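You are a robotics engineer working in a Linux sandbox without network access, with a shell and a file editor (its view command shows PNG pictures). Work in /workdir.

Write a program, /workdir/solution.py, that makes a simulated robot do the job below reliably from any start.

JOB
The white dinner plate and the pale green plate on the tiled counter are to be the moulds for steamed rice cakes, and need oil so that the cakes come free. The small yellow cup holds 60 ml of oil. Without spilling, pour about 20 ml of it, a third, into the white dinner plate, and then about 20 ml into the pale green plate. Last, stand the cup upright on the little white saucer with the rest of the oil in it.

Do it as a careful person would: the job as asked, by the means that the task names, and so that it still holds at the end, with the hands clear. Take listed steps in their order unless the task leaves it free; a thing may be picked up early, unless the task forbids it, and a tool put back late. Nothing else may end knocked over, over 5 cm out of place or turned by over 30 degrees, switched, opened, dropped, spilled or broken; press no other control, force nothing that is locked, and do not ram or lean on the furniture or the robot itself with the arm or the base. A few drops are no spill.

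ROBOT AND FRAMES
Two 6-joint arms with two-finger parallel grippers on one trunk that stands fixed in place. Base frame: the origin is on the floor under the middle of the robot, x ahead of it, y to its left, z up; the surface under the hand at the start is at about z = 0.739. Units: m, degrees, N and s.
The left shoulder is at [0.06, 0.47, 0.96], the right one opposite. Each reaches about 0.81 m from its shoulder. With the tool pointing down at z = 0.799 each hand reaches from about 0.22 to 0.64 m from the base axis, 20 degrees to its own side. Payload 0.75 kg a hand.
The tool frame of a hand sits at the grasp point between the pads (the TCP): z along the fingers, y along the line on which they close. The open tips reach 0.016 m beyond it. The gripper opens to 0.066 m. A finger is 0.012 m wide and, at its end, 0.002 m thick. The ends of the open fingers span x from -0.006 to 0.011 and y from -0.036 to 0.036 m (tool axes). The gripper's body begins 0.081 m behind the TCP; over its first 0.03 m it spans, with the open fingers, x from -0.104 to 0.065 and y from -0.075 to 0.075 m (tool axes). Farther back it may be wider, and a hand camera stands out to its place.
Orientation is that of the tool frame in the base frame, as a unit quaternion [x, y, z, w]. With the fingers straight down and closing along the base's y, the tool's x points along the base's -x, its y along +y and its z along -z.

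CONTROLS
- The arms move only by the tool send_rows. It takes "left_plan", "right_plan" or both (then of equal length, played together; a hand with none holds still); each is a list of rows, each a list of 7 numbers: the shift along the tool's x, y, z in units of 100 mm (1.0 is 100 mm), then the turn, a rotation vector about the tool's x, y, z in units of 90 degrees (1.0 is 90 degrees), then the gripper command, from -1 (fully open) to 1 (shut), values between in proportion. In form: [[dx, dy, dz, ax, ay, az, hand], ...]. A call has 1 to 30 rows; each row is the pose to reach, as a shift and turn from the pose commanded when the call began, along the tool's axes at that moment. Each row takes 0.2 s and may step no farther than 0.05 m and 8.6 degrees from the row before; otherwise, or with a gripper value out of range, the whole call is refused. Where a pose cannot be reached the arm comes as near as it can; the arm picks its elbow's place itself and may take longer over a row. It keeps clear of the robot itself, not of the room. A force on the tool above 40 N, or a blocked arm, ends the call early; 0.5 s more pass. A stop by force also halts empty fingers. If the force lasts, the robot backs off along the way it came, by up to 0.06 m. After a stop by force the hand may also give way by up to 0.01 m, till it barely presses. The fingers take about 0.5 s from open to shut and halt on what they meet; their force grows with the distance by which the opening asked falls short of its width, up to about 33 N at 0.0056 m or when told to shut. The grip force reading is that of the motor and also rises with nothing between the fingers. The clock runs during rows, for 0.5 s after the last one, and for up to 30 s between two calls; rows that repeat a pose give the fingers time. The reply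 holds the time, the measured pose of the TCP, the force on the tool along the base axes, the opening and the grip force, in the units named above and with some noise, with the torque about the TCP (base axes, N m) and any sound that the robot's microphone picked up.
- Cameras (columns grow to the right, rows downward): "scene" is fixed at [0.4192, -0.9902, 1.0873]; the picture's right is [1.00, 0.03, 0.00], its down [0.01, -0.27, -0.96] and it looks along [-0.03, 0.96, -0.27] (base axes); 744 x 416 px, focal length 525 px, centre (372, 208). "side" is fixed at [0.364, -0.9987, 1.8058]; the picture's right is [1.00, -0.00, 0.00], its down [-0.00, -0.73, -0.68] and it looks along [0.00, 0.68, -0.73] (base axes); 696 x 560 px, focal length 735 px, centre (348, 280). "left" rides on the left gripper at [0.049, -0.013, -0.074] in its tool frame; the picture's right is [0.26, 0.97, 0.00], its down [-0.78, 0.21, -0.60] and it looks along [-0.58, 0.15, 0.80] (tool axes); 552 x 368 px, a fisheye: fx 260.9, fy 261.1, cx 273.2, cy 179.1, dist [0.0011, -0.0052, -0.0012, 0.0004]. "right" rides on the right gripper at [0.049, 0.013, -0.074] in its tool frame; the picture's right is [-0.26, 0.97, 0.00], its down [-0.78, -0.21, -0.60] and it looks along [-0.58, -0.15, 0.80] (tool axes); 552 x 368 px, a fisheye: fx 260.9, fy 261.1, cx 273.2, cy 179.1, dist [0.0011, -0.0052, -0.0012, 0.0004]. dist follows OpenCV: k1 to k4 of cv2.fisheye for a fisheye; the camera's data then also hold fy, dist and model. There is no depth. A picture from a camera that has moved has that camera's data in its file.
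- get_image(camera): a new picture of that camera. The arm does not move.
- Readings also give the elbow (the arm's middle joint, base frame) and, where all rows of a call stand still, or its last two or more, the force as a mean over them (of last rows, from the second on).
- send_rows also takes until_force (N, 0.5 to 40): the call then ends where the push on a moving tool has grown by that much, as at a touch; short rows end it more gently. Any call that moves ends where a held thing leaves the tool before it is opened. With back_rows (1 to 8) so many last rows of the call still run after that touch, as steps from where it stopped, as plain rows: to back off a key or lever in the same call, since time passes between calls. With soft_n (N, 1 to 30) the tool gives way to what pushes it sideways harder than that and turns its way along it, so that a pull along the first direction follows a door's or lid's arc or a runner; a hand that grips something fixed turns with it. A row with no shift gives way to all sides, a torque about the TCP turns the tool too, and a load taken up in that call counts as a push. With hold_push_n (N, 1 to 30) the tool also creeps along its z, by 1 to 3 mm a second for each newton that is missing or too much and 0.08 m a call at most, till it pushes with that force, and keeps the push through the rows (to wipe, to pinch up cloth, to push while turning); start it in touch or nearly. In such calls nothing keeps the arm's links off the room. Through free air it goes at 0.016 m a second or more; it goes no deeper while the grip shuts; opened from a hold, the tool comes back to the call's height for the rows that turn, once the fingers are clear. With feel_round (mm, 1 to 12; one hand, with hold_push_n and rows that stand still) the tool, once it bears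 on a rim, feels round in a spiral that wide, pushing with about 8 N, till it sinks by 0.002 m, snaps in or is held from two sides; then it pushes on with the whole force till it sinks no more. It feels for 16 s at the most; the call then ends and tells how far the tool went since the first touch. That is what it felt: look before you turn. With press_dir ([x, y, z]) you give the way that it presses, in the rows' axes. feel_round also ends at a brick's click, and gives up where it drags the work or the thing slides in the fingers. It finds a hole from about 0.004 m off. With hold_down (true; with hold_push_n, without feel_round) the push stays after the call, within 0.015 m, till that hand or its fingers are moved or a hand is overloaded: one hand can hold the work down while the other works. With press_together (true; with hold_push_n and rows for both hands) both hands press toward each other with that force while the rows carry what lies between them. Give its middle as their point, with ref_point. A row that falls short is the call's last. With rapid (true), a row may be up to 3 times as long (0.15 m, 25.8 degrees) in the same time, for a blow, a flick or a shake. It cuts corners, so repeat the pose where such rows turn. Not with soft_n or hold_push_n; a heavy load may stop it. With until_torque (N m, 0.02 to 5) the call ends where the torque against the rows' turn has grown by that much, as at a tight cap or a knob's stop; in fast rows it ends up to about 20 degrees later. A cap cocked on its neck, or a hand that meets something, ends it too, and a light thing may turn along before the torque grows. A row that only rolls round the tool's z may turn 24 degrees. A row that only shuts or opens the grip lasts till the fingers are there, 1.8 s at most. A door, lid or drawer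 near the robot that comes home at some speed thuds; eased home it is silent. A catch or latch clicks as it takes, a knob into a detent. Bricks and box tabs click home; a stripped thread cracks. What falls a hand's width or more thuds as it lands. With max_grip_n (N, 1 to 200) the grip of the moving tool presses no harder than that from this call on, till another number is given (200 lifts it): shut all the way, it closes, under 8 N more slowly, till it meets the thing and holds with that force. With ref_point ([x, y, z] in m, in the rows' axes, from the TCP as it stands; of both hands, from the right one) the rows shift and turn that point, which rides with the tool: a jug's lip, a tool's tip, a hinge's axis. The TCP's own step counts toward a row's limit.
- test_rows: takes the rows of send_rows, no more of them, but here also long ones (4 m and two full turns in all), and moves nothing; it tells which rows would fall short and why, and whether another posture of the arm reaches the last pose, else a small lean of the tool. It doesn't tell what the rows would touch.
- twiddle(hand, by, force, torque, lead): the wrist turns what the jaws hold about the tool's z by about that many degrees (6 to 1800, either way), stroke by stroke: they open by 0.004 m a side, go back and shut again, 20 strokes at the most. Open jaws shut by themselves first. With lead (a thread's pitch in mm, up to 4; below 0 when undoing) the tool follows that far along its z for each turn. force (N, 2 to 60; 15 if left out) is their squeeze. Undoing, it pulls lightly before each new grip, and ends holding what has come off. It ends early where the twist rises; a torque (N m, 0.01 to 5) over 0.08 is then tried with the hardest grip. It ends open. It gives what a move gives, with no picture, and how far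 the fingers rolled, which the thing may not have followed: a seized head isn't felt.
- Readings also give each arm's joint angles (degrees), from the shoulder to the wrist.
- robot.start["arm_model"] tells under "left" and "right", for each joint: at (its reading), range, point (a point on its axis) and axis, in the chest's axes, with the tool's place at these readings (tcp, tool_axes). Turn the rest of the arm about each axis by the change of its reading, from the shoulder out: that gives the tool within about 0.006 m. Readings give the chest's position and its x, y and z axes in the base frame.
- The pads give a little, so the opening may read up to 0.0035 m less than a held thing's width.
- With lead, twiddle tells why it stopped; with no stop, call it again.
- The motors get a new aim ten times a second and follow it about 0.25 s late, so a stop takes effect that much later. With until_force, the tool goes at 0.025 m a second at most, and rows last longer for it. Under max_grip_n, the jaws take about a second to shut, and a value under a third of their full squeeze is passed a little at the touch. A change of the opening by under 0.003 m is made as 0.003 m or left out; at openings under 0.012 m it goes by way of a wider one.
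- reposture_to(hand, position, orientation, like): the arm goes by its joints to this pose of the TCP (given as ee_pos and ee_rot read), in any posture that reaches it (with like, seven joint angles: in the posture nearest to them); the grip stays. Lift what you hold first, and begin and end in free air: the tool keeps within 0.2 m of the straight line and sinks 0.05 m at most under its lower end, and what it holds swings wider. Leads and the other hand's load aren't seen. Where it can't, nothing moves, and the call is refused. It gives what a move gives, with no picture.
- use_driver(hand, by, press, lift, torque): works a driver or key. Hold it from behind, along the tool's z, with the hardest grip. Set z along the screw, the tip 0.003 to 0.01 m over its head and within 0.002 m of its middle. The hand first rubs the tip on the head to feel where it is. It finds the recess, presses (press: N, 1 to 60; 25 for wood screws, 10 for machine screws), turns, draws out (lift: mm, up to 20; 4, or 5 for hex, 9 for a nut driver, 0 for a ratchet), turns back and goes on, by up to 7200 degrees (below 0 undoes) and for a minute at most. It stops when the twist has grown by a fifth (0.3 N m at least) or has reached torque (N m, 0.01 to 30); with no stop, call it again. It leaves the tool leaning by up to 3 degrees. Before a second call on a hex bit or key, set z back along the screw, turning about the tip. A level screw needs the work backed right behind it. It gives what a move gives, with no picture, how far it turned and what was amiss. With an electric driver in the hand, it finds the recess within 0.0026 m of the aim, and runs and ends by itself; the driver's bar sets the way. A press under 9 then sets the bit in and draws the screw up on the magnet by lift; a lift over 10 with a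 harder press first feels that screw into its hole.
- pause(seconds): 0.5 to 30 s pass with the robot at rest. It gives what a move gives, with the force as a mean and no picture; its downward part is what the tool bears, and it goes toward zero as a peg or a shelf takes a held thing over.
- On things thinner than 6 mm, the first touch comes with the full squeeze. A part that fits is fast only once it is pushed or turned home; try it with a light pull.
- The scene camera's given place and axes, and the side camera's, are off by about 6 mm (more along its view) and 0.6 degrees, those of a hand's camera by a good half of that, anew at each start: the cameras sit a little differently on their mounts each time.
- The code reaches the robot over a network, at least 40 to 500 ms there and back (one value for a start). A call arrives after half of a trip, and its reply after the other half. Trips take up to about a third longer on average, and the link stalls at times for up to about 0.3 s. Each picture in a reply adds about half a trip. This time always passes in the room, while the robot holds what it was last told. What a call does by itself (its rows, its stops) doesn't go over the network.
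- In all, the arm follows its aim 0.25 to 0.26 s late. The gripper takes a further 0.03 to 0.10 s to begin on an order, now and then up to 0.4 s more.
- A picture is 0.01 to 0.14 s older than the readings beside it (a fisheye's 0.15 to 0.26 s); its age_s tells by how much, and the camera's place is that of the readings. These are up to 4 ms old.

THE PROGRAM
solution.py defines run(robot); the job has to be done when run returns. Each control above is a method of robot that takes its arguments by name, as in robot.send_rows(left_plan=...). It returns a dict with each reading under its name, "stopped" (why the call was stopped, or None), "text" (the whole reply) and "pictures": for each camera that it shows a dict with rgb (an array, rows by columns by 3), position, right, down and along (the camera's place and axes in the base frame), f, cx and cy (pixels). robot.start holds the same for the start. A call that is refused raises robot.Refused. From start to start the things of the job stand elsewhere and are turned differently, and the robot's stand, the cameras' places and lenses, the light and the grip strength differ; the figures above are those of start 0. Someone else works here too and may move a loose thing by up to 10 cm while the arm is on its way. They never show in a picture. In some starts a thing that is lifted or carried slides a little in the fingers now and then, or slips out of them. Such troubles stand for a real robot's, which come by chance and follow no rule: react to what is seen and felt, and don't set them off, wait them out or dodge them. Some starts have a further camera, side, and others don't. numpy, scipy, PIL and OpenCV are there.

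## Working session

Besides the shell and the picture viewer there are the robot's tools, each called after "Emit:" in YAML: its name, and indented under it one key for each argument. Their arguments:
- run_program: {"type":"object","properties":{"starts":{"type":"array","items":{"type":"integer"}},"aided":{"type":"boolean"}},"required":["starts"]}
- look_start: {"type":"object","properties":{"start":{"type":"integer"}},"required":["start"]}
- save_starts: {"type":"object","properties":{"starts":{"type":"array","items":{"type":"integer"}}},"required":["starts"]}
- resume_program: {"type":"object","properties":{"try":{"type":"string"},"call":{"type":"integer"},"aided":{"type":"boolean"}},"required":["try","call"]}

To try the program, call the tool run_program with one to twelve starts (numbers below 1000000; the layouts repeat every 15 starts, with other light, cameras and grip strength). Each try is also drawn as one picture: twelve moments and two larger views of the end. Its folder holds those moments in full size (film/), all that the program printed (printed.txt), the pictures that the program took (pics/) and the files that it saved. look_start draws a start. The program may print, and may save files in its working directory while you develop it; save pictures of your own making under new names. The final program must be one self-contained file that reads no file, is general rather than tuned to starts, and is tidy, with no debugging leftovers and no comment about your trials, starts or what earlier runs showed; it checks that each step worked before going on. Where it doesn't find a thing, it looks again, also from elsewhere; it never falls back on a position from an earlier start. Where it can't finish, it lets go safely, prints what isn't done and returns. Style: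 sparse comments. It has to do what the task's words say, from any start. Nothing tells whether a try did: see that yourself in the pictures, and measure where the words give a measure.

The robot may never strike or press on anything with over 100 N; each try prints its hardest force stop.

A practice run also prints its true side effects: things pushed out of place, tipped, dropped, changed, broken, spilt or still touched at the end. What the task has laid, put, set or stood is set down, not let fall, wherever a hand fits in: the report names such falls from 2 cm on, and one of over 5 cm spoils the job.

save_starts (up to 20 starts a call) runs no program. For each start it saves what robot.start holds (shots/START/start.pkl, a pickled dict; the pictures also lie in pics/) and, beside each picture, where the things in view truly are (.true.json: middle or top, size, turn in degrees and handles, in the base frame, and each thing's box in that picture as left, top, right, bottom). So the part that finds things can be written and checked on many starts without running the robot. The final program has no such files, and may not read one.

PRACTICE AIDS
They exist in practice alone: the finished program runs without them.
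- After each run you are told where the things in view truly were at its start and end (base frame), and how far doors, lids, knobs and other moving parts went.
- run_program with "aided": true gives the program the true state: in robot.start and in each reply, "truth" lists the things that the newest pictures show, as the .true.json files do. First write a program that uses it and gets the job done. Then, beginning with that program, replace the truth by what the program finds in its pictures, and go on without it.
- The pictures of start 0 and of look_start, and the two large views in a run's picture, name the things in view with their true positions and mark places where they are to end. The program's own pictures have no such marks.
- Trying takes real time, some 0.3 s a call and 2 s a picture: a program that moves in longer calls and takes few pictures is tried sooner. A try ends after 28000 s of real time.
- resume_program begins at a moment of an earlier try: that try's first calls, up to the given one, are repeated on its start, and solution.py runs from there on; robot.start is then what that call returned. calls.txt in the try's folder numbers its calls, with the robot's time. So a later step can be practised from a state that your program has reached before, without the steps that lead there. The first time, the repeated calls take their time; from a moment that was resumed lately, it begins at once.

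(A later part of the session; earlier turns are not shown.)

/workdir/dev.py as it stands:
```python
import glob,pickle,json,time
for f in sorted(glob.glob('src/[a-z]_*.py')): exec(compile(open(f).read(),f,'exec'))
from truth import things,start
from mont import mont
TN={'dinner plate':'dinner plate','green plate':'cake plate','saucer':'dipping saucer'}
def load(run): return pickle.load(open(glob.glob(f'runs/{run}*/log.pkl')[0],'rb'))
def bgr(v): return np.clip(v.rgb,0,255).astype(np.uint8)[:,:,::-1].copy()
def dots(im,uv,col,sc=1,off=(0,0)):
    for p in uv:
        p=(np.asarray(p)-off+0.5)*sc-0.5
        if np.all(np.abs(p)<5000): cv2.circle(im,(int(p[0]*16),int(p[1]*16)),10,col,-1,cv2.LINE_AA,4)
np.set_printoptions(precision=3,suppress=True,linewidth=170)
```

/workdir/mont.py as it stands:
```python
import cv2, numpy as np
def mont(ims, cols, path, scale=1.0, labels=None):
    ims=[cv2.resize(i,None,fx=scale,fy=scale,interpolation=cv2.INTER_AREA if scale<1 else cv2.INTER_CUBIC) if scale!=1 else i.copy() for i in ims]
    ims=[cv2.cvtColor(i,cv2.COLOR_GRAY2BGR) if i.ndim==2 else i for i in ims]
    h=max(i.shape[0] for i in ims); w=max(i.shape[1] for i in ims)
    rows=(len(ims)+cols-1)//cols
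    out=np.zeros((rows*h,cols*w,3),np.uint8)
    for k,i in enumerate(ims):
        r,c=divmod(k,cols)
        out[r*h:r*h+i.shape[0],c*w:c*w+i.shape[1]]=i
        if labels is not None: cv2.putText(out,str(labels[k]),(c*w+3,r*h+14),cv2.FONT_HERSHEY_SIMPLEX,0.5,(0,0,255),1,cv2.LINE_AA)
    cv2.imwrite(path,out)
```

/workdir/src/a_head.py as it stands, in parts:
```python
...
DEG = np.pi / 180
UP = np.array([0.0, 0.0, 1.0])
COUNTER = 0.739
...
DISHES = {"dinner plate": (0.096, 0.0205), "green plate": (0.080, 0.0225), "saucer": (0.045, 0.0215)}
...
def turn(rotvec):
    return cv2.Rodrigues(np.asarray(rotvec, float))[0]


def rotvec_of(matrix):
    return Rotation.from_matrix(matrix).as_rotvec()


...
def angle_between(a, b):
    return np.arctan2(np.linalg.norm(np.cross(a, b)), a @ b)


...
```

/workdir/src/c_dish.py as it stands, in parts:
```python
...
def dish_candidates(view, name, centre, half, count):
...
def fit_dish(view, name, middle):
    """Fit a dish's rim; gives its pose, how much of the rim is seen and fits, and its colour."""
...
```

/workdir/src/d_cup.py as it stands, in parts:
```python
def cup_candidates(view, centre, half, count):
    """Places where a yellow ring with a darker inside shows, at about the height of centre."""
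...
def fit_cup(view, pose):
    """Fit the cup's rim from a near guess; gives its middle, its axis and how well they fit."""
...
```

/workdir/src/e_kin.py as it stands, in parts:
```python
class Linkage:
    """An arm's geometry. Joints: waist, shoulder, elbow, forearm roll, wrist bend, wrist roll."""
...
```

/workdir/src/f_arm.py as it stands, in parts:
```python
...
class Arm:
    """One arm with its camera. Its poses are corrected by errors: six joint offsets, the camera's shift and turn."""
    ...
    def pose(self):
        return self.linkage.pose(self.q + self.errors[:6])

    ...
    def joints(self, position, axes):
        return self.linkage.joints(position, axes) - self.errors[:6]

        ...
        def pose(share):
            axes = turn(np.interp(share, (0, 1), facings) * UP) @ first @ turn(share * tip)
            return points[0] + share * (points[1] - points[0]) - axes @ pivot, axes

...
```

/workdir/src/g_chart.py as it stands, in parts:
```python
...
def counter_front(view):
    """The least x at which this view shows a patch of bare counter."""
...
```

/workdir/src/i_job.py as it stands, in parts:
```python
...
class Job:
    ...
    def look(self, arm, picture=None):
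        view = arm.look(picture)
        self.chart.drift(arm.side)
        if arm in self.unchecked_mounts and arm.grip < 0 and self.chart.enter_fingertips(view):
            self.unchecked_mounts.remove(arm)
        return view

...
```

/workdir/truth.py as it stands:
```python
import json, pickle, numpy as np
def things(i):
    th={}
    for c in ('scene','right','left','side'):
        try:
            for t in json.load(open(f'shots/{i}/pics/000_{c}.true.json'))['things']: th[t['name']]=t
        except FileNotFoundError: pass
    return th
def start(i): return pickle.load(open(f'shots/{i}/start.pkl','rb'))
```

View /workdir/runs/007_start1/film.png

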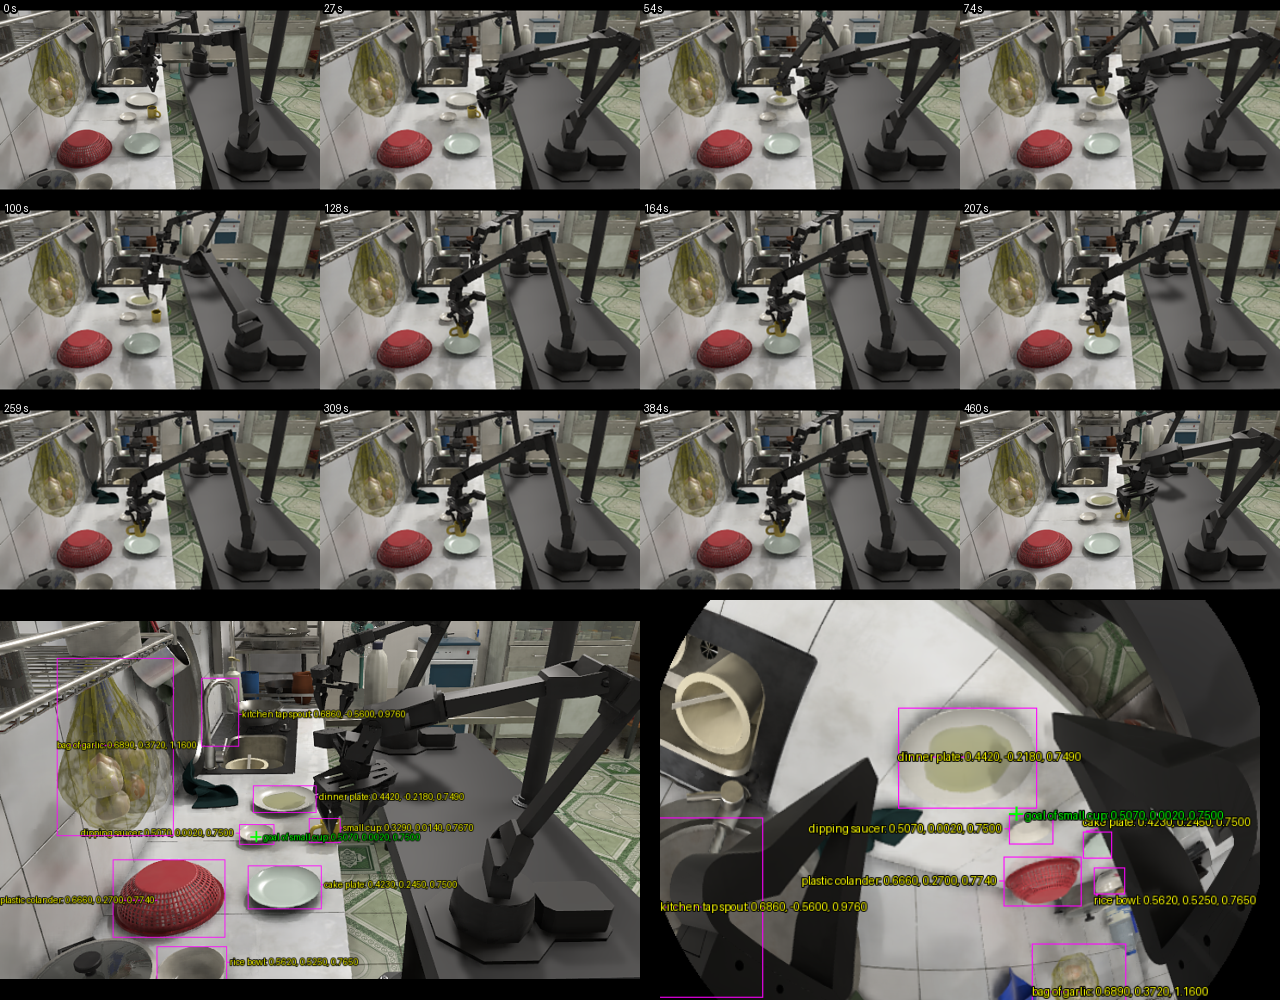

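```bash
cd /workdir && grep -v '!!' runs/007_start1/trace.txt | cut -c1-200 | sed -n 126,160p; ls runs/007_start1/pics | sed -n 9,16p; cat > rl.py <<'E'
from dev import *
from PIL import Image
class Run:
    def __init__(s,name):
        s.dir=glob.glob(f'runs/{name}*')[0]; s.log=pickle.load(open(s.dir+'/log.pkl','rb'))
        s.start=int(s.dir.split('start')[1])
        s.files=sorted(f for f in glob.glob(s.dir+'/pics/*.png') if not f.split('/')[-1].startswith('000_'))
        s.looks=[e for e in s.log if e['kind']=='look']
        s.K={h:Linkage(start(0)['arm_model'][h],np.array([0,0,.96])) for h in('left','right')}
    def entry(s,n,side=None): return next(e for e in s.looks if e['n']==n and side in(None,e['side']))
    def picture(s,e):
        f=f"{s.dir}/pics/000_{e['side']}.png" if e['n']==0 else s.files[e['n']-1]
        p=json.load(open(f[:-4]+'.json')); p['rgb']=np.array(Image.open(f).convert('RGB')); return p
    def view(s,e,errors=None):
        if not isinstance(e,dict): e=s.entry(e)
        a=Arm.__new__(Arm); a.side=e['side']; a.errors=(e['errors'] if errors is None else errors).copy(); a.linkage=s.K[a.side]; a.mount=e['mount']; a.gain=e['gain']; a.hold=e['hold']
        v=a.look(s.picture(e)); v.e=e; v.n=e['n']; return v
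def true_place(e,name):
    t=e['truth'].get({**TN,'cup':'small cup'}[name])
    return None if t is None else np.array([*t['centre'][:2],t['centre'][2]+.0275 if name=='cup' else COUNTER+DISHES[name][1]])
if __name__=='__main__':
    import sys
    r=Run(sys.argv[1]); idx=eval(sys.argv[2]); cols=int(sys.argv[3]); sc=float(sys.argv[4])
    E=[e for n in idx for e in r.looks if e['n']==n]
    ims=[np.ascontiguousarray(r.picture(e)['rgb'][:,:,::-1]) for e in E]
    if len(sys.argv)>5: c=eval(sys.argv[5]); ims=[i[c[1]:c[3],c[0]:c[2]] for i in ims]
    mont(ims,cols,'v/m.png',sc,[f"{e['n']} {e['side']}" for e in E])
E
python3 rl.py 007 "[0,1,2,5,7,12,17,19,20,21,26]" 3 1
```

```text
 57  101.2     up [-0.6 0.5] True dq [0.3 0.0 -0.3 -0.0 1.2 -2.4]
 57  101.2     cup True handle -102
 57  101.2 CLOSE ON [358.0 22.0 796.0]
 58  103.4   move left n=7 to [358.0 22.0 778.0] err [1.2 -1.3 1.9] [-0.3 -0.2 -0.1] q [-58.0 27.0 50.0 3.0 68.0 -136.0] lead [0.1 -0.4 0.9 -0.5 -0.5 0.2] w 0.0659
 59  104.5   move left n=2 to [358.0 22.0 778.0] err [0.3 1.1 -2.8] [-0.0 -0.1 -0.1] q [-58.0 27.0 51.0 3.0 68.0 -136.0] lead [0.0 -0.4 0.4 -0.6 0.1 0.1] w 0.0659
 60  105.5   move left n=2 to [358.0 22.0 778.0] err [1.2 -1.0 1.3] [-0.1 -0.0 -0.1] q [-58.0 26.0 50.0 3.0 69.0 -136.0] lead [-0.1 -0.2 -0.1 -0.5 -0.1 -0.1] w 0.0659
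 61  105.5 pic 24 left close_on ([0.355, 0.005, 0.767], -102.0, 0)
 61  105.5     in hand ('[0.7 2.3 -19.5]', '[-2.8 2.4]') guess [-1.9 1.4 -16.6] [-3.9 -0.0]
 64  111.2   move left n=7 to [359.0 24.0 819.0] err [-3.4 5.0 -19.8] [1.7 1.1 0.1] q [-57.0 29.0 50.0 3.0 72.0 -136.0] lead [0.1 2.5 0.6 -0.4 0.1 0.4] w 0.0484
 65  111.2 pic 25 left watch ([0.352, 0.014, 0.785], -102.0, 2)
 65  111.2     in hand ('[-1.2 -0.0 -18.6]', '[-3.9 0.7]') guess [0.7 0.0 -19.5] [-3.8 0.0]
 66  116.1   move left n=20 to [398.0 138.0 808.0] err [-2.3 0.5 -8.8] [0.5 0.8 -0.0] q [-45.0 45.0 81.0 1.0 49.0 -4.0] lead [0.2 2.1 0.7 -0.3 -0.4 0.3] w 0.0484
 67  120.8   move left n=20 to [436.0 251.0 817.0] err [-1.2 0.9 -4.1] [0.1 0.5 -0.1] q [-29.0 49.0 85.0 -4.0 56.0 136.0] lead [0.1 1.9 -0.3 0.4 0.1 0.0] w 0.0484
 68  120.8 pic 26 left watch ([0.451, 0.255, 0.8], 18.0, 1)
 68  120.8     in hand ('[-1.2 -0.0 -18.6]', '[-4.1 0.6]') guess [-0.0 -0.0 -19.2] [-3.8 0.3]
 68  120.8 SEARCH ['green plate']
 69  123.1   move left n=7 to [419.0 281.0 859.0] err [-1.4 -2.0 -0.7] [-0.4 0.2 0.3] q [-26.0 58.0 92.0 -5.0 58.0 129.0] lead [0.2 1.8 0.6 0.2 0.3 -0.2] w 0.0484
 70  124.1   move right n=2 to [300.0 -380.0 982.0] err [-0.5 0.7 1.7] [0.7 -0.4 -0.1] q [12.0 104.0 120.0 15.0 63.0 -49.0] lead [0.6 -0.9 -0.7 -0.5 -0.3 0.9] w 0.0659
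 71  124.1 pic 27 right overview ([0.433, 0.286, 0.845], 28.0, 1)
 72  127.6   move right n=10 to [380.0 -140.0 982.0] err [-1.2 1.3 1.1] [0.4 -0.2 -0.0] q [51.0 65.0 76.0 -9.0 69.0 53.0] lead [0.3 -1.0 -0.8 -0.2 0.4 0.4] w 0.0659
 73  127.6 pic 28 right overview ([0.432, 0.287, 0.846], 28.0, 1)
 74  131.3   move right n=14 to [450.0 -280.0 982.0] err [-0.6 2.7 0.2] [0.2 0.3 -0.2] q [24.0 65.0 75.0 8.0 77.0 -63.0] lead [-0.1 -0.8 -0.5 -0.4 0.1 -0.3] w 0.0659
 75  131.3 pic 29 right overview ([0.432, 0.287, 0.846], 28.0, 1)
 75  131.3     put green plate [420.0 247.0 764.0]
 75  131.3     green plate seen [420.0 247.0 764.0] [419.0 246.0 763.0] raw err [-3.0 2.0 3.0] err [-4.0 1.0 1.0] map [-4.0 2.0] doubt 0.012 dq [0.4 -0.2 0.0 -3.6 -0.0 1.9]
 76  133.9   move right n=8 to [300.0 -380.0 982.0] err [1.4 -0.9 3.6] [0.3 -0.7 0.3] q [12.0 104.0 119.0 15.0 63.0 -49.0] lead [0.5 0.7 0.5 -0.7 -0.5 1.4] w 0.0659
 77  136.2   move left n=7 to [430.0 253.0 818.0] err [0.6 0.1 0.5] [-0.0 -0.2 -0.2] q [-29.0 51.0 88.0 -4.0 54.0 126.0] lead [-0.1 -0.5 -0.3 0.3 -0.3 -0.4] w 0.0484
 78  136.2 pic 30 left watch ([0.447, 0.26, 0.805], 28.0, 1)
 78  136.2     in hand ('[-2.4 1.0 -15.8]', '[-4.9 -2.7]') guess [-0.5 -0.0 -19.0] [-4.0 0.4]
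 78  136.2 SEARCH ['green plate']
 79  138.6   move left n=7 to [420.0 284.0 862.0] err [-1.7 0.9 0.0] [-0.1 -0.0 0.2] q [-26.0 57.0 89.0 -3.0 62.0 128.0] lead [0.1 1.4 0.0 0.4 0.5 0.1] w 0.0484
 80  139.6   move right n=2 to [300.0 -380.0 982.0] err [-0.5 -0.1 -0.6] [0.3 -0.1 -0.4] q [12.0 104.0 120.0 15.0 63.0 -48.0] lead [0.4 -1.0 0.2 -0.6 -0.1 0.7] w 0.0659
 81  139.6 pic 31 right overview ([0.433, 0.292, 0.849], 28.0, 4)
 82  143.0   move right n=10 to [380.0 -140.0 982.0] err [-0.9 0.6 -1.3] [-0.4 -0.3 -0.1] q [51.0 65.0 76.0 -9.0 69.0 53.0] lead [0.0 -0.8 -0.7 0.1 0.1 0.1] w 0.0659
 83  143.0 pic 32 right overview ([0.433, 0.293, 0.849], 28.0, 4)
004_right.json
004_right.png
005_left.json
005_left.png
007_right.json
007_right.png
009_left.json
009_left.png
```

View /workdir/v/m.png

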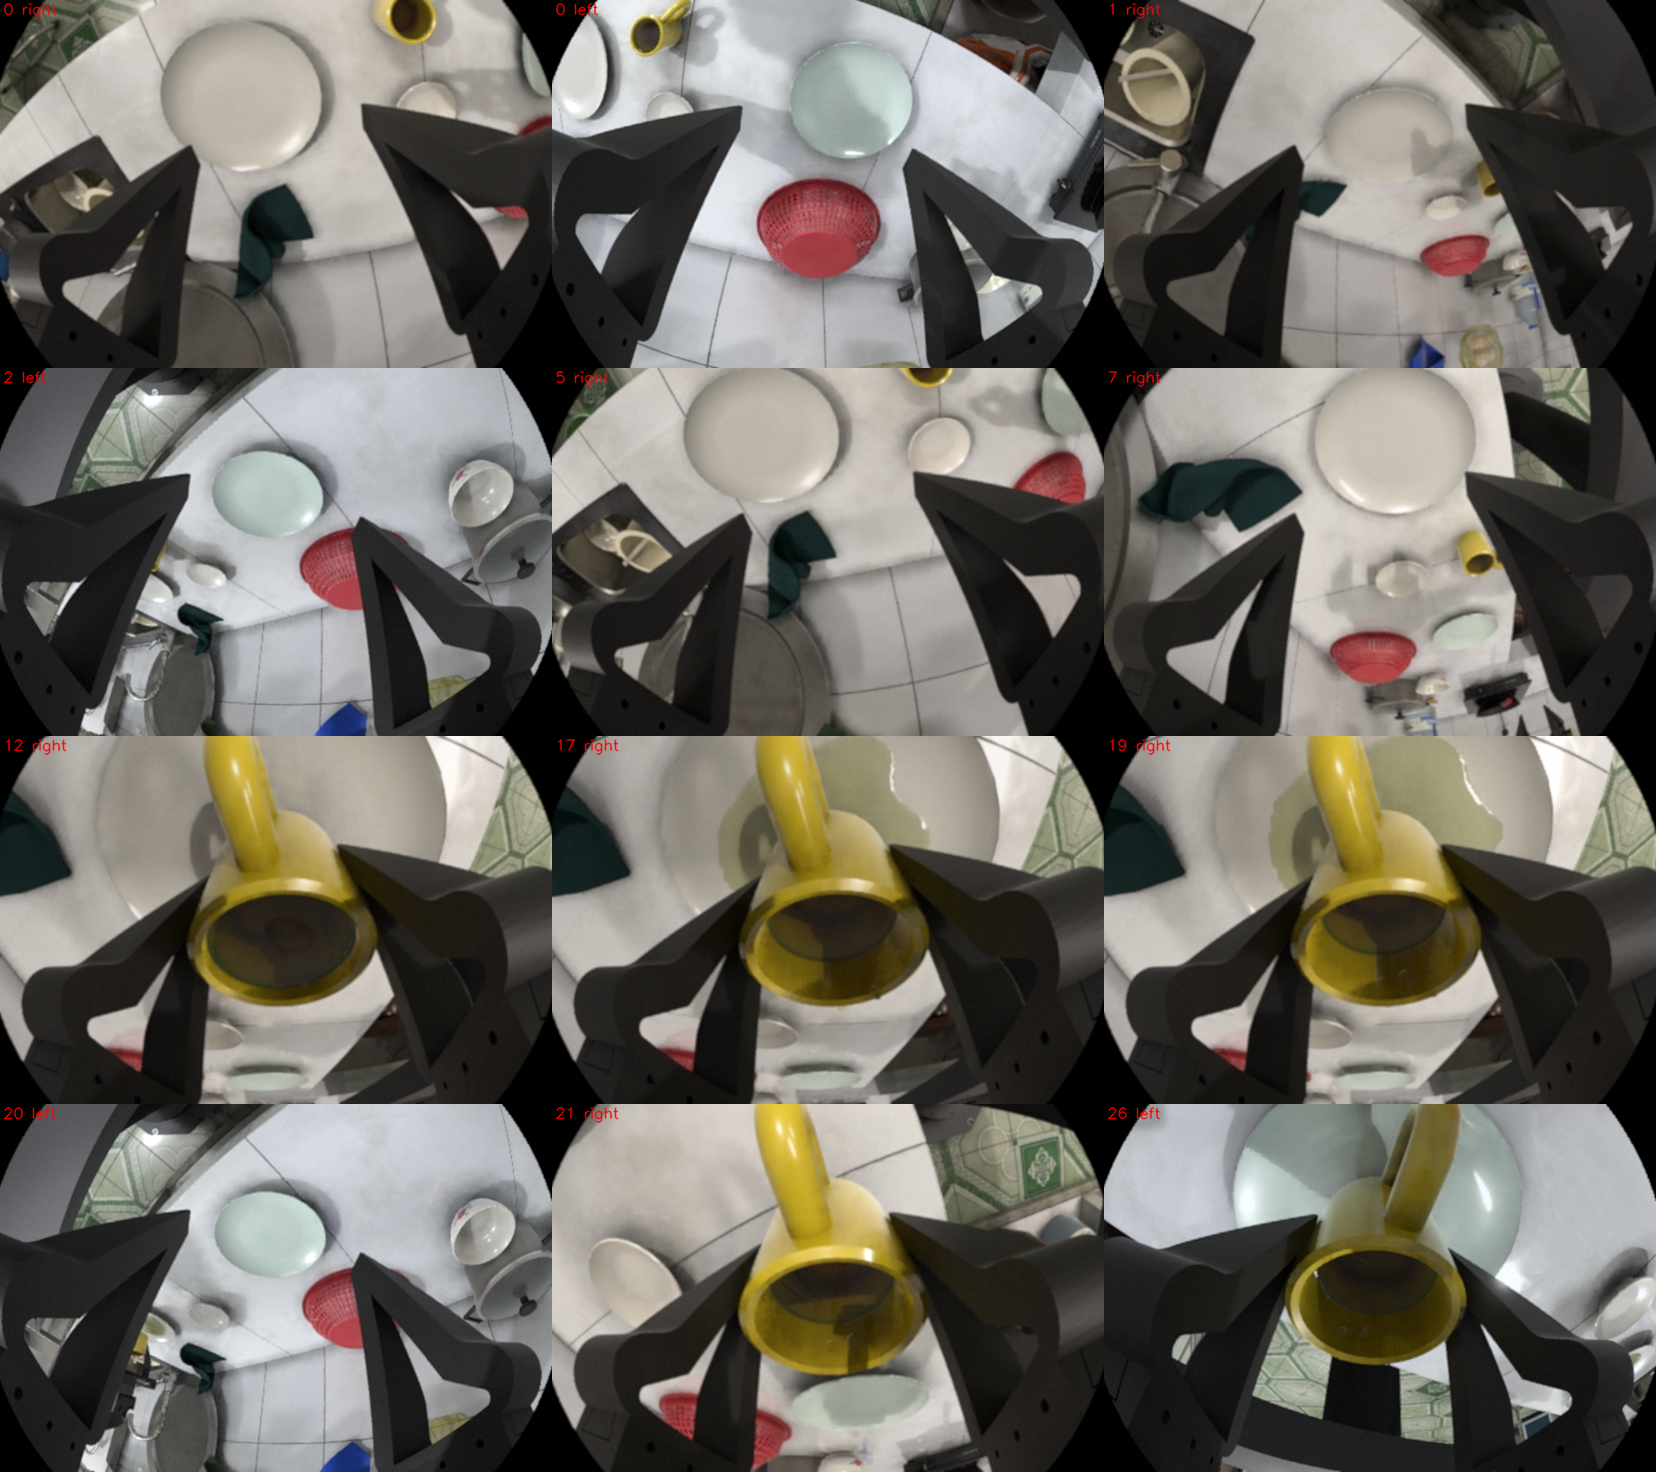

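```bash
cd /workdir && cat > t12.py <<'E'
from rl import *
r=Run('007')
for e in r.looks[:9]:
    v=r.view(e); t=true_place(e,'cup')
    print(e['n'],e['side'],'front',round(counter_front(v),3),end=' ')
    for m in cup_candidates(v,np.array([.5,0,.794]),(.24,.5),2):
        c=fit_cup(v,(m,UP)); print(np.round((m-t)*1e3),np.round((c['middle']-t)*1e3),f"s{c['seen']:.2f} f{c['fits']:.2f} a{angle_between(c['axis'],UP)/DEG:.0f} sc{c['score']:.0f}",end=' | ')
    print()
for n,name in [(1,'dinner plate'),(12,'dinner plate'),(17,'dinner plate'),(20,'dinner plate'),(26,'green plate'),(30,'green plate'),(34,'green plate')]:
    e=r.entry(n); v=r.view(e); t=true_place(e,name); print(n,name,np.round((e['places'][name]-t)*1e3))
    for m in dish_candidates(v,name,e['places'][name],(.025,.025),3):
        d=fit_dish(v,name,m); print('   ',np.round((m-t)*1e3),d and (np.round((d['middle']-t)*1e3),{k:round(float(x),2) for k,x in d.items() if k not in('middle','axis')}))
for e in r.log:
    if e['kind']=='call' and e['call'] in (21,22,23,24,25,60,61,62,63,64) and e['name']!='get_image':
        h='right' if e['call']<40 else 'left'; print(e['call'],e['reply']['t'],e['reply'][h+'_ee_pos'],e['reply'][h+'_joint angles'],e['reply'][h+'_grip_width'],e['reply'][h+'_grasp_force'],e['reply'][h+'_ft_force'],round(e['real'],1))
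for nm in ('get_image','send_rows','pause'):
    C=[e for e in r.log if e['kind']=='call' and e['name']==nm]; print(nm,len(C),sum(e['real'] for e in C))
print([ (e['call'],len(list(e['kw'].values())[0]) if e['name']=='send_rows' else e['kw'],round(e['real'])) for e in r.log if e['kind']=='call' and e['name']!='get_image' and 17<=e['call']<=54])
E
python3 t12.py
```

```text
0 right front 0.316 [  3.  24. -47.] [  1.  24. -43.] s0.75 f0.61 a1 sc17 | 
0 left front 0.312 [ 10. -24.  -3.] [  8. -18.   7.] s1.00 f0.57 a1 sc48 | [ 12.  -9. -55.] [  9.   1. -36.] s1.00 f0.32 a2 sc14 | 
1 right front 0.284 [ 38.  78. -47.] [ 37.  80. -44.] s1.00 f0.42 a1 sc32 | [-37. -94.  39.] [-37. -80.  29.] s1.00 f0.19 a1 sc8 | 
2 left front 0.2 [ 14. -22.  -3.] [ 15. -24.  -4.] s1.00 f0.21 a0 sc12 | [  88. -115.  -47.] [  91. -113.  -41.] s1.00 f0.44 a5 sc31 | 
3 right front 0.288 [ 36.  59. -47.] [ 37.  62. -45.] s1.00 f0.54 a1 sc33 | [ -44. -108.   38.] [ -46. -119.   42.] s1.00 f0.25 a2 sc7 | 
4 left front 0.2 [-18.  60.  38.] [-17.  51.  36.] s1.00 f0.26 a3 sc13 | [-29.  91.  38.] [-27.  91.  39.] s1.00 f0.24 a3 sc8 | 
5 right front 0.368 [ 30.  -5. -47.] [ 27.  -7. -36.] s0.42 f0.63 a1 sc20 | 
6 left front 0.368 [ 29. -45. -46.] [ 28. -42. -38.] s0.42 f0.63 a1 sc18 | 
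7 right front 0.292 [ 10.   2. -17.] [ 10.  14. -23.] s1.00 f0.72 a2 sc41 | [-34. -14.  -3.] [-31. -13.   1.] s1.00 f0.36 a0 sc11 | 
1 dinner plate [-6. -8.  0.]
    [-18. -18.  18.] (array([-16., -15.,  17.]), {'seen': 1.0, 'fits': 0.54, 'green': -0.01, 'warm': 0.03, 'bright': 0.87})
12 dinner plate [ 3. -5.  0.]
    [  9. -10.  -3.] (array([ 7., -7., -2.]), {'seen': 0.32, 'fits': 0.68, 'green': -0.01, 'warm': 0.04, 'bright': 0.8})
17 dinner plate [ 7. -6.  0.]
    [10. -7.  1.] (array([ 9., -6., -1.]), {'seen': 0.33, 'fits': 0.69, 'green': -0.01, 'warm': 0.05, 'bright': 0.76})
    [-19.  16. -16.] (array([-19.,  15., -21.]), {'seen': 0.33, 'fits': 0.38, 'green': -0.01, 'warm': 0.17, 'bright': 0.69})
20 dinner plate [ 8. -6.  0.]
    [  8. -88. -38.] (array([  6., -92., -31.]), {'seen': 0.32, 'fits': 0.53, 'green': -0.01, 'warm': 0.24, 'bright': 0.51})
    [-19.  74.  25.] (array([-20.,  74.,  23.]), {'seen': 0.42, 'fits': 0.58, 'green': -0.01, 'warm': 0.16, 'bright': 0.5})
    [-22.  44.  25.] (array([-22.,  45.,  24.]), {'seen': 0.38, 'fits': 0.71, 'green': -0.01, 'warm': 0.15, 'bright': 0.53})
26 green plate [2. 1. 0.]
    [ 9. 11.  3.] (array([ 2., 10.,  7.]), {'seen': 0.35, 'fits': 0.6, 'green': 0.05, 'warm': 0.07, 'bright': 0.16})
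30 green plate [-4.  2.  0.]
    [ 0. -0. -6.] (array([ 1.,  2., -2.]), {'seen': 0.36, 'fits': 0.95, 'green': 0.05, 'warm': 0.06, 'bright': 0.18})
34 green plate [-6. -0.  0.]
    [ 1.  0. -6.] (array([ 1.,  2., -1.]), {'seen': 0.37, 'fits': 0.93, 'green': 0.05, 'warm': 0.06, 'bright': 0.18})
21 36.1 [0.3766, -0.0215, 0.78] [55.1, 51.9, 0.0, 61.4, -0.9, 66.5, 93.9] 0.0659 0.1 [3.2, 5.1, 5.2] 5.1
23 38.8 [0.3758, -0.023, 0.7748] [55.0, 52.1, 0.0, 62.0, -0.6, 65.8, 94.0] 0.0484 5.0 [6.1, 9.5, 4.5] 8.1
24 40.0 [0.3757, -0.0231, 0.7748] [55.0, 52.1, 0.0, 62.0, -0.6, 65.9, 94.0] 0.048 31.0 [-6.7, -9.5, 2.1] 4.7
25 42.2 [0.3745, -0.0259, 0.8044] [54.9, 50.1, 0.0, 60.0, -0.7, 71.7, 94.0] 0.048 31.2 [-2.5, -2.4, -10.1] 11.3
60 105.5 [0.3581, 0.0173, 0.7775] [57.6, 52.3, 0.0, 61.2, -2.8, 68.5, 135.8] 0.0659 0.1 [-13.1, 21.2, 2.9] 6.2
62 108.0 [0.3576, 0.0163, 0.7778] [57.6, 52.3, 0.0, 61.1, -2.5, 68.5, 135.8] 0.0491 2.8 [-7.9, 10.6, 3.9] 8.1
63 109.2 [0.3576, 0.0162, 0.7778] [57.7, 52.3, 0.0, 61.0, -2.7, 68.6, 136.0] 0.0484 31.8 [0.5, -1.3, 6.5] 3.6
64 111.2 [0.3539, 0.0253, 0.7968] [57.5, 50.1, 0.0, 61.6, -2.6, 72.4, 135.7] 0.0484 32.1 [12.5, -20.4, -8.5] 6.6
get_image 112 223.67533254623413
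send_rows 181 1477.8767738342285
pause 4 65.8407814502716
[(17, 19, 7), (19, 4, 3), (21, 7, 5), (23, 3, 8), (24, 3, 5), (25, 8, 11), (27, 24, 34), (31, 20, 34), (32, {'seconds': 3.0}, 26), (33, 10, 17), (34, {'seconds': 1.0}, 8), (37, 2, 5), (39, 17, 27), (40, {'seconds': 3.0}, 24), (41, 11, 15), (42, {'seconds': 1.0}, 8), (46, 17, 16), (48, 8, 7), (49, 8, 6), (50, 2, 3), (51, 3, 8), (52, 7, 13), (53, 13, 19), (54, 23, 25)]
```

```bash
cd /workdir && cat > t13.py <<'E'
from rl import *
import sys
r=Run(sys.argv[1]); lim=int(sys.argv[2]); last={}
calls={e['call']:e for e in r.log if e['kind']=='call'}
def q_of(c,h):
    rp=calls[c]['reply']; return r.K[h].joints(np.array(rp[h+'_ee_pos']),Rotation.from_quat(rp[h+'_ee_rot']).as_matrix())
M=[e for e in r.log if e['kind']=='move' and e['call']<lim]
for k,e in enumerate(M):
    h=e['side']; nxt=next((m['call'] for m in M[k+1:] if m['side']==h),lim)
    later=[c for c in range(e['call']+1,nxt) if c in calls and calls[c]['name']!='get_image']
    p=e['path']; d=(p[-1]-p[max(len(p)-5,0)])/DEG if len(p)>2 else (p[-1]-last.get(h,p[0]))/DEG
    s=f"{e['call']:3d} {h[0]} {'L' if e['loaded'] else ' '} n{len(p):2d} r{np.linalg.norm(r.K[h].pose(e['q'])[0][:2]-r.K[h].shoulder[:2]):.2f} d {np.round(d,1)} lag {np.round((e['command']-e['q'])/DEG,2)}"
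    if later: s+=f" +{calls[later[0]]['reply']['t']-calls[e['call']]['reply']['t']:.1f}s {np.round((e['command']-q_of(later[0],h))/DEG,2)}"
    print(s.replace('  ',' ').replace('  ',' ')); last[h]=e['q']
E
python3 t13.py 007 100
```

```text
 1 r n11 r0.26 d [-18. 12.9 10.9 11.1 1.4 -40.5] lag [-0.26 0.56 0.35 -0.29 0.25 -0.23] +2.8s [-0.04 0.59 0.33 -0.43 0.1 0.03]
 2 l n11 r0.26 d [ 16.6 10.4 11.1 -10. -1.9 38.5] lag [-0.53 0.68 0.42 0.62 -0.03 -0.57] +2.2s [-0.62 0.59 0.32 0.75 -0.07 -0.64]
 5 r n 2 r0.26 d [-0.7 -0.7 -0.3 0.6 1.3 -0.9] lag [-0.09 -0.82 -0.66 -0.41 0.31 0.35] +1.4s [-0.08 -0.82 -0.57 -0.4 0.22 0.33]
 7 l n 2 r0.26 d [-0.8 -0.8 0. 0.7 -0. -0.4] lag [-0.59 -0.95 0.11 0.68 -0.06 -0.76] +3.6s [-0.55 -0.85 -0.01 0.66 0.04 -0.74]
 9 r n10 r0.46 d [ 8.1 -17.6 -22.9 -5.8 10. 29.2] lag [ 0.01 -0.78 -0.8 0.03 0.41 -0.03]
 11 r n10 r0.26 d [-20.6 11. 9.3 10.9 6. -44.8] lag [ 0.4 0.33 0.34 -0.64 -0.05 0.45] +3.3s [ 0.58 0.23 0.2 -0.76 -0.2 0.66]
 12 l n10 r0.46 d [ -8.1 -17.6 -22.9 5.7 10. -29.2] lag [-0.04 -0.66 -0.56 -0.03 0.1 -0.1 ]
 14 l n10 r0.26 d [ 20.8 11. 9.1 -11.1 6.2 45. ] lag [-0.02 0.39 0.17 0.29 0.29 -0.04] +2.2s [-0.06 0.32 0.03 0.27 0.25 -0.06]
 15 r n 8 r0.44 d [ 4.6 -19.1 -24.7 -4. 9.5 -8.6] lag [ 0.33 -0.72 -0.45 -0.57 -0.01 0.01]
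 17 r n19 r0.56 d [ 3.8 -9.8 -14.4 0.2 6.5 24.1] lag [ 0.15 -0.63 -0.37 0.14 0.05 0.32]
 19 r n 4 r0.55 d [-1.8 -0.2 6.8 1.2 -6.6 -0.3] lag [-0.13 -0.27 1.14 0.42 -0.68 0. ]
 21 r n 7 r0.55 d [-0.5 -2.4 1.8 0.3 -4.2 -0. ] lag [-0.25 -0.44 0.96 0.51 -0.79 -0.04] +2.7s [-0.12 -0.15 0.46 0.18 -0.2 -0.04]
 25 r L n 8 r0.54 d [ 0. 1.8 -1. 0.1 2.8 -0.2] lag [-0.08 2.27 -0.13 0.45 -0.16 -0.4 ]
 27 r L n24 r0.46 d [ -2.9 0.1 -0.1 0.7 1.8 -18.2] lag [-0.16 1.55 -0.27 -0.03 0.01 -0.21]
 31 r L n20 r0.45 d [ 1.7 -2.1 -1.8 -4.1 3.7 3. ] lag [ 0.25 -0.65 -0.45 -0.53 0.28 0.26] +3.6s [ 0.19 -0.59 -0.27 -0.47 0.18 0.29]
 33 r L n10 r0.46 d [ -5.7 1.6 2.6 17.5 -4.2 -15.5] lag [-0.16 1.7 0.58 -0.14 -0.46 0.03] +1.6s [-0.09 1.64 0.5 -0.33 -0.4 0.23]
 37 r L n 2 r0.46 d [ 0. 0.3 -0.4 -0.3 0.4 0.3] lag [ 0.04 1.62 -0.69 -0.74 0.4 0.61]
 39 r L n17 r0.45 d [ 1.5 -2.2 -1.8 -3.7 3.6 2.5] lag [ 0.1 -0.5 -0.44 -0.41 0.42 0.13] +3.6s [ 0.05 -0.37 -0.15 -0.34 0.26 0.13]
 41 r L n11 r0.46 d [ -5.5 1.6 2.5 17. -4.1 -15. ] lag [-0.28 1.7 0.68 0.12 -0.55 -0.27] +1.6s [-0.25 1.6 0.54 0.04 -0.42 -0.19]
 46 r L n17 r0.57 d [ 3.7 -5.1 -10. -0.8 4.5 8.8] lag [ 0.28 -0.12 0.05 0.15 -0.31 0.48]
 48 r L n 8 r0.57 d [ 0.2 -1.5 0.3 -0.3 -2. 0.4] lag [ 0.22 -0.38 0.61 0.31 -0.47 0.38]
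 49 r L n 8 r0.57 d [-0. -0.8 -0. 0.2 -0.7 -0. ] lag [ 0.15 -1.42 0.42 0.52 -0.5 0.22] +1.0s [ 0.16 -1.43 0.45 0.52 -0.53 0.22]
 52 r n 7 r0.56 d [-0.1 4.9 -0.9 -0. 5.8 0. ] lag [-0.11 1.55 -0.95 0.49 0.36 -0.34]
 53 r n13 r0.26 d [-20.8 15.1 7. 4.6 8.2 -15.1] lag [ 0.25 0.3 0.13 -0.53 -0.03 0.56] +5.2s [ 0.48 -0.01 -0.11 -0.55 -0.15 0.62]
 54 l n21 r0.55 d [ -1.5 -13.6 -21.8 -2.6 8.6 -20.6] lag [-0.1 -0.64 -0.66 -0.59 0.18 -0.35]
 56 l n 4 r0.55 d [ 0.5 -0.4 7.5 -0.9 -8.3 0.1] lag [ 0.17 -0.27 0.92 -0.74 -0.51 0.36]
 58 l n 7 r0.54 d [ 0.2 -1.8 2. -0.3 -3.9 0.1] lag [ 0.08 -0.4 0.91 -0.52 -0.51 0.24]
 59 l n 2 r0.54 d [-0. -0.1 0.3 0. -0. -0.1] lag [ 0.01 -0.36 0.4 -0.6 0.14 0.1 ]
 60 l n 2 r0.54 d [-0.1 0. -0.5 -0.1 0.6 -0.1] lag [-0.07 -0.24 -0.1 -0.55 -0.1 -0.07] +2.5s [-0.09 -0.28 -0.1 -0.19 0.02 -0.13]
 64 l L n 7 r0.53 d [ 0.1 2.7 0.1 -0. 2.5 0.3] lag [ 0.1 2.54 0.58 -0.41 0.14 0.44]
 66 l L n20 r0.47 d [ 2.1 1.4 2.3 -1.7 -1.5 18.1] lag [ 0.17 2.08 0.75 -0.28 -0.39 0.32]
 67 l L n20 r0.44 d [ 1.7 0.1 -0.2 0.8 1.2 16.1] lag [ 0.07 1.88 -0.26 0.38 0.12 0.01]
 69 l L n 7 r0.41 d [ 1.8 6.2 3.8 -0.1 1.8 -4.7] lag [ 0.21 1.78 0.58 0.2 0.28 -0.23] +1.0s [ 0.22 1.6 0.31 0.2 0.37 -0.23]
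 70 r n 2 r0.26 d [ 0.5 -1.3 -0.5 -0.6 -0.3 0.7] lag [ 0.56 -0.86 -0.68 -0.51 -0.35 0.91]
 72 r n10 r0.46 d [ 8. -17.6 -22.9 -5.6 10.1 29. ] lag [ 0.28 -1. -0.84 -0.17 0.36 0.45]
 74 r n14 r0.44 d [ -5. -2.1 -3.1 -0.1 4.6 -25.3] lag [-0.09 -0.77 -0.52 -0.45 0.07 -0.26]
 76 r n 8 r0.26 d [-6.9 20.2 19.6 2.8 -4. 6.7] lag [ 0.49 0.74 0.5 -0.7 -0.47 1.44] +2.3s [ 0.41 0.61 0.32 -0.57 -0.35 1.23]
 77 l L n 7 r0.43 d [-1.6 -5.1 -2.9 0.2 -2.4 -1.4] lag [-0.12 -0.48 -0.29 0.26 -0.28 -0.44]
 79 l L n 7 r0.41 d [1.7 4.1 0.6 1. 5.7 0.9] lag [0.13 1.41 0.03 0.39 0.52 0.12] +1.0s [ 0.11 1.35 -0.05 0.39 0.55 0.1 ]
 80 r n 2 r0.26 d [ 0.5 -0.4 0.3 -0.4 -0.1 0.9] lag [ 0.44 -1.03 0.16 -0.6 -0.14 0.74]
 82 r n10 r0.46 d [ 8.1 -17.5 -22.9 -5.7 10. 29. ] lag [ 0.03 -0.83 -0.67 0.05 0.09 0.13]
 84 r n14 r0.44 d [ -5.1 -2.2 -3.4 0. 4.9 -25.4] lag [-0.12 -0.7 -0.37 -0.17 0.07 -0.3 ]
 86 r n 8 r0.26 d [-7.1 20.2 19.6 2.9 -4. 6.8] lag [ 1.09 0.59 0.12 -1.09 -0.09 2. ] +2.0s [ 0.99 0.53 0.04 -0.91 -0.1 1.84]
 87 l L n 7 r0.43 d [-2. -5.2 -3.1 -0.2 -2.2 -1.7] lag [-0.18 -0.74 -0.54 0.14 -0.26 -0.34]
 89 l L n 7 r0.41 d [1.9 4.8 2.4 0.4 2.2 1.7] lag [ 0.07 1.79 0.56 0.24 0.07 -0.01] +1.0s [ 0.06 1.72 0.48 0.24 0.08 -0.02]
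 90 r n 2 r0.26 d [ 1.1 -0.2 -0.3 -0.5 0.4 1.6] lag [ 1.26 0.15 -0.8 -0.97 0.1 1.72] +2.3s [ 1.36 0.27 -0.58 -1.11 -0.08 1.99]
 92 l L n 7 r0.43 d [-2.1 -4.9 -2.7 -0.3 -2.6 -1.9] lag [-0.09 -0.71 -0.39 -0. -0.61 -0.16]
 94 l L n 7 r0.41 d [1.6 6.5 3.8 2.7 0.3 0.1] lag [ 0.14 1.85 0.74 0.51 -0.16 -0.2 ] +1.1s [ 0.1 1.77 0.67 0.51 -0.17 -0.24]
 95 r n 2 r0.26 d [ 1.1 -0.4 -0.3 -0.7 -0.2 1.1] lag [ 0.8 -0.91 -0.68 -0.87 0.04 0.88]
 97 r n10 r0.46 d [ 8.1 -17.5 -22.8 -5.8 9.9 29. ] lag [ 0.04 -0.74 -0.42 0.1 -0.09 0.04]
 99 r n14 r0.44 d [ -5.1 -2.2 -3.3 -0. 4.9 -25.4] lag [-0.14 -0.76 -0.64 -0.27 0.34 -0.09]
```

```bash
cd /workdir && cat > t14.py <<'E'
from rl import *
import sys
r=Run('007'); s=start(1)
calls={e['call']:e for e in r.log if e['kind']=='call'}
def pose_of(rp,h): return np.array(rp[h+'_ee_pos']),Rotation.from_quat(rp[h+'_ee_rot']).as_matrix()
for h in ('right','left'):
  for dec in (None,4,3,2):
    p,R=pose_of(s,h); out=[]; prev=r.K[h].joints(p,R)
    for c,e in calls.items():
        if e['name']!='send_rows' or h+'_plan' not in e['kw']: continue
        row=np.array(e['kw'][h+'_plan'][-1]); row=row if dec is None else np.round(row,dec)
        p,R=p+R@row[:3]/10,R@turn(row[3:6]*np.pi/2)
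        pr,Rr=pose_of(e['reply'],h); q=r.K[h].joints(pr,Rr)
        out.append(np.r_[c,(r.K[h].joints(p,R)-q)/DEG,(q-prev)/DEG,(p-pr)*1e3,rotvec_of(R@Rr.T)/DEG,pr]); prev=q
    o=np.array(out); print(h,dec,np.round(o[:,1:7].std(0),2))
    if dec is None:
        ref=o[o[:,0]>70][0 if h=='left' else 3,19:22]
        for x in o:
            if np.linalg.norm(x[19:22]-ref)<0.015 and np.abs(x[7:13]).max()>3: print('   ',int(x[0]),np.round(x[1:7],2),np.round(x[13:19],1))
print(calls[17]['reply'].keys()); print(calls[17]['reply']['right_ee_rot'])
E
python3 t14.py
```

```text
right None [0.35 0.74 0.46 0.42 0.28 0.6 ]
    1 [-0.26  0.56  0.35 -0.29  0.25 -0.23] [-2.1 -2.5  0.1 -0.3 -0.1  0.1]
    11 [ 0.4   0.33  0.34 -0.64 -0.05  0.45] [-1.9 -0.6 -0.9 -0.5 -0.1  0.1]
    53 [ 0.25  0.3   0.13 -0.53 -0.03  0.56] [-0.8 -0.7  0.2 -0.4 -0.2 -0.2]
    76 [ 0.49  0.75  0.5  -0.7  -0.47  1.44] [-1.6 -0.4  0.2 -0.3 -0.4 -0.8]
    86 [ 1.09  0.59  0.12 -1.09 -0.08  2.  ] [-1.9  1.2  1.2 -0.6 -0.2 -0.5]
    101 [ 0.85  0.39  0.17 -1.01 -0.28  1.89] [-1.   0.4  0.1 -0.6 -0.2 -0.8]
    113 [ 0.49  0.59  0.2  -0.97 -0.24  1.08] [-0.8 -1.   0.9 -0.6 -0.5 -0.3]
    123 [ 1.06  0.33  0.5  -1.03 -0.71  1.72] [-1.4  1.1 -1.7 -0.6 -0.3 -0.5]
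    133 [ 0.51  0.32 -0.   -0.79 -0.12  1.27] [-0.3 -0.2  0.9 -0.5 -0.3 -0.5]
    143 [ 0.32  0.64  0.26 -0.8  -0.05  1.  ] [-1.5 -1.4  0.8 -0.5 -0.3 -0.4]
    164 [ 0.36  0.59  0.22 -0.75 -0.02  0.89] [-1.5 -1.   0.8 -0.5 -0.3 -0.3]
    179 [ 0.56  0.37  0.15 -1.01 -0.18  1.18] [-0.8 -0.8  0.2 -0.7 -0.3 -0.3]
    189 [ 0.59  0.48  0.22 -0.88 -0.3   1.28] [-0.8 -0.3  0.4 -0.5 -0.4 -0.5]
    201 [ 0.32  0.68  0.22 -0.98  0.09  1.16] [-1.7 -1.9  1.  -0.7 -0.3 -0.5]
    216 [ 0.35  0.39  0.2  -0.66 -0.21  0.93] [-0.7 -0.7  0.2 -0.4 -0.3 -0.4]
    231 [ 0.4   0.54  0.   -0.86  0.15  1.19] [-1.1 -0.9  1.6 -0.5 -0.2 -0.5]
    243 [ 0.22  0.81  0.46 -0.68 -0.1   1.07] [-2.2 -1.6  0.5 -0.4 -0.3 -0.6]
    255 [ 0.02  0.38  0.23 -0.66 -0.11  0.74] [-0.6 -2.1 -0.1 -0.5 -0.2 -0.5]
    265 [ 0.36  0.6   0.43 -0.75 -0.22  1.19] [-1.8 -1.2 -0.3 -0.5 -0.2 -0.6]
    275 [ 0.2   0.86  0.44 -0.89 -0.    0.95] [-2.3 -2.3  0.6 -0.6 -0.3 -0.5]
    287 [ 0.59  0.25 -0.03 -0.85  0.03  1.22] [-0.7 -0.1  0.6 -0.6 -0.1 -0.3]
right 4 [0.35 0.74 0.46 0.41 0.28 0.58]
right 3 [0.43 0.79 0.49 0.54 0.29 0.75]
right 2 [1.43 1.28 1.14 2.17 1.49 2.19]
left None [0.2  1.12 0.49 0.38 0.33 0.34]
    67 [ 0.07  1.88 -0.26  0.38  0.12  0.01] [ 5.9 -1.5 15.4 -0.7 -1.9 -0.2]
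    77 [-0.12 -0.48 -0.29  0.26 -0.28 -0.44] [ 1.3 -0.9 -2.5  0.2 -0.2  0.2]
    87 [-0.18 -0.74 -0.54  0.14 -0.26 -0.34] [ 1.8 -2.  -3.4  0.1 -0.1  0.1]
    92 [-0.09 -0.71 -0.39 -0.   -0.61 -0.16] [ 2.2 -2.  -3.9 -0.1 -0.3  0.1]
    102 [-0.1  -0.47 -0.2   0.16 -0.44 -0.06] [ 1.3 -1.2 -2.7  0.  -0.2 -0.2]
    114 [-0.22 -0.78 -0.72  0.39 -0.03 -0.58] [ 2.3 -2.  -2.8  0.3 -0.1  0.1]
    124 [-0.35 -0.74 -0.79  0.08  0.25 -0.48] [ 0.9 -3.4 -2.3  0.2  0.1  0.1]
    134 [-0.15 -0.55 -0.33  0.24 -0.44  0.03] [ 1.9 -1.6 -2.7  0.  -0.3 -0.3]
    144 [-0.16 -0.65 -0.5  -0.02 -0.23 -0.25] [ 1.6 -2.4 -2.7 -0.1 -0.1  0.1]
    149 [-0.05 -0.66 -0.53 -0.24 -0.06  0.17] [ 1.3 -2.  -2.7 -0.1  0.2 -0.1]
    155 [-0.29 -0.75 -0.47  0.48 -0.37 -0.3 ] [ 1.8 -2.  -3.6  0.3 -0.3 -0.3]
    165 [-0.3  -0.81 -0.54  0.27 -0.37 -0.74] [ 1.8 -2.8 -3.8  0.1 -0.2  0.3]
    170 [-0.23 -0.72 -0.39  0.47 -0.35 -0.32] [ 1.6 -1.4 -3.7  0.3 -0.2 -0.2]
    180 [-0.05 -0.71 -0.43 -0.08 -0.21  0.  ] [ 1.4 -1.5 -3.4 -0.   0.1 -0. ]
    190 [-0.1  -0.62 -0.38 -0.22 -0.3  -0.23] [ 1.1 -2.2 -3.  -0.2  0.   0.3]
    246 [ 0.19 -0.69 -0.82  0.33  0.46 -0.17] [ 3.1  1.  -1.7  0.4  0.1  0.2]
    256 [-0.19 -0.55 -0.5   0.12 -0.2  -0.44] [ 1.7 -2.3 -2.1  0.  -0.2  0.2]
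    266 [-0.07 -0.41 -0.43  0.04 -0.13  0.2 ] [ 1.8 -1.5 -1.3 -0.  -0.1 -0.3]
    276 [-0.01 -0.73 -0.77 -0.05  0.15  0.18] [ 2.3 -1.6 -2.2  0.   0.1 -0.2]
left 4 [0.2  1.12 0.48 0.38 0.33 0.34]
left 3 [0.2  1.15 0.48 0.4  0.34 0.37]
left 2 [1.01 1.31 1.46 2.02 1.77 2.04]
dict_keys(['stopped', 't', 'left_ee_pos', 'left_ee_rot', 'left_ft_force', 'left_ft_torque', 'left_grip_width', 'left_grasp_force', 'left_joint angles', 'left_elbow', 'right_ee_pos', 'right_ee_rot', 'right_ft_force', 'right_ft_torque', 'right_grip_width', 'right_grasp_force', 'right_joint angles', 'right_elbow', "right joints allow a turn about the tool's z of", 'chest position', 'chest axes', 'truth'])
[0.313, 0.95, 0.0, 0.018]
```

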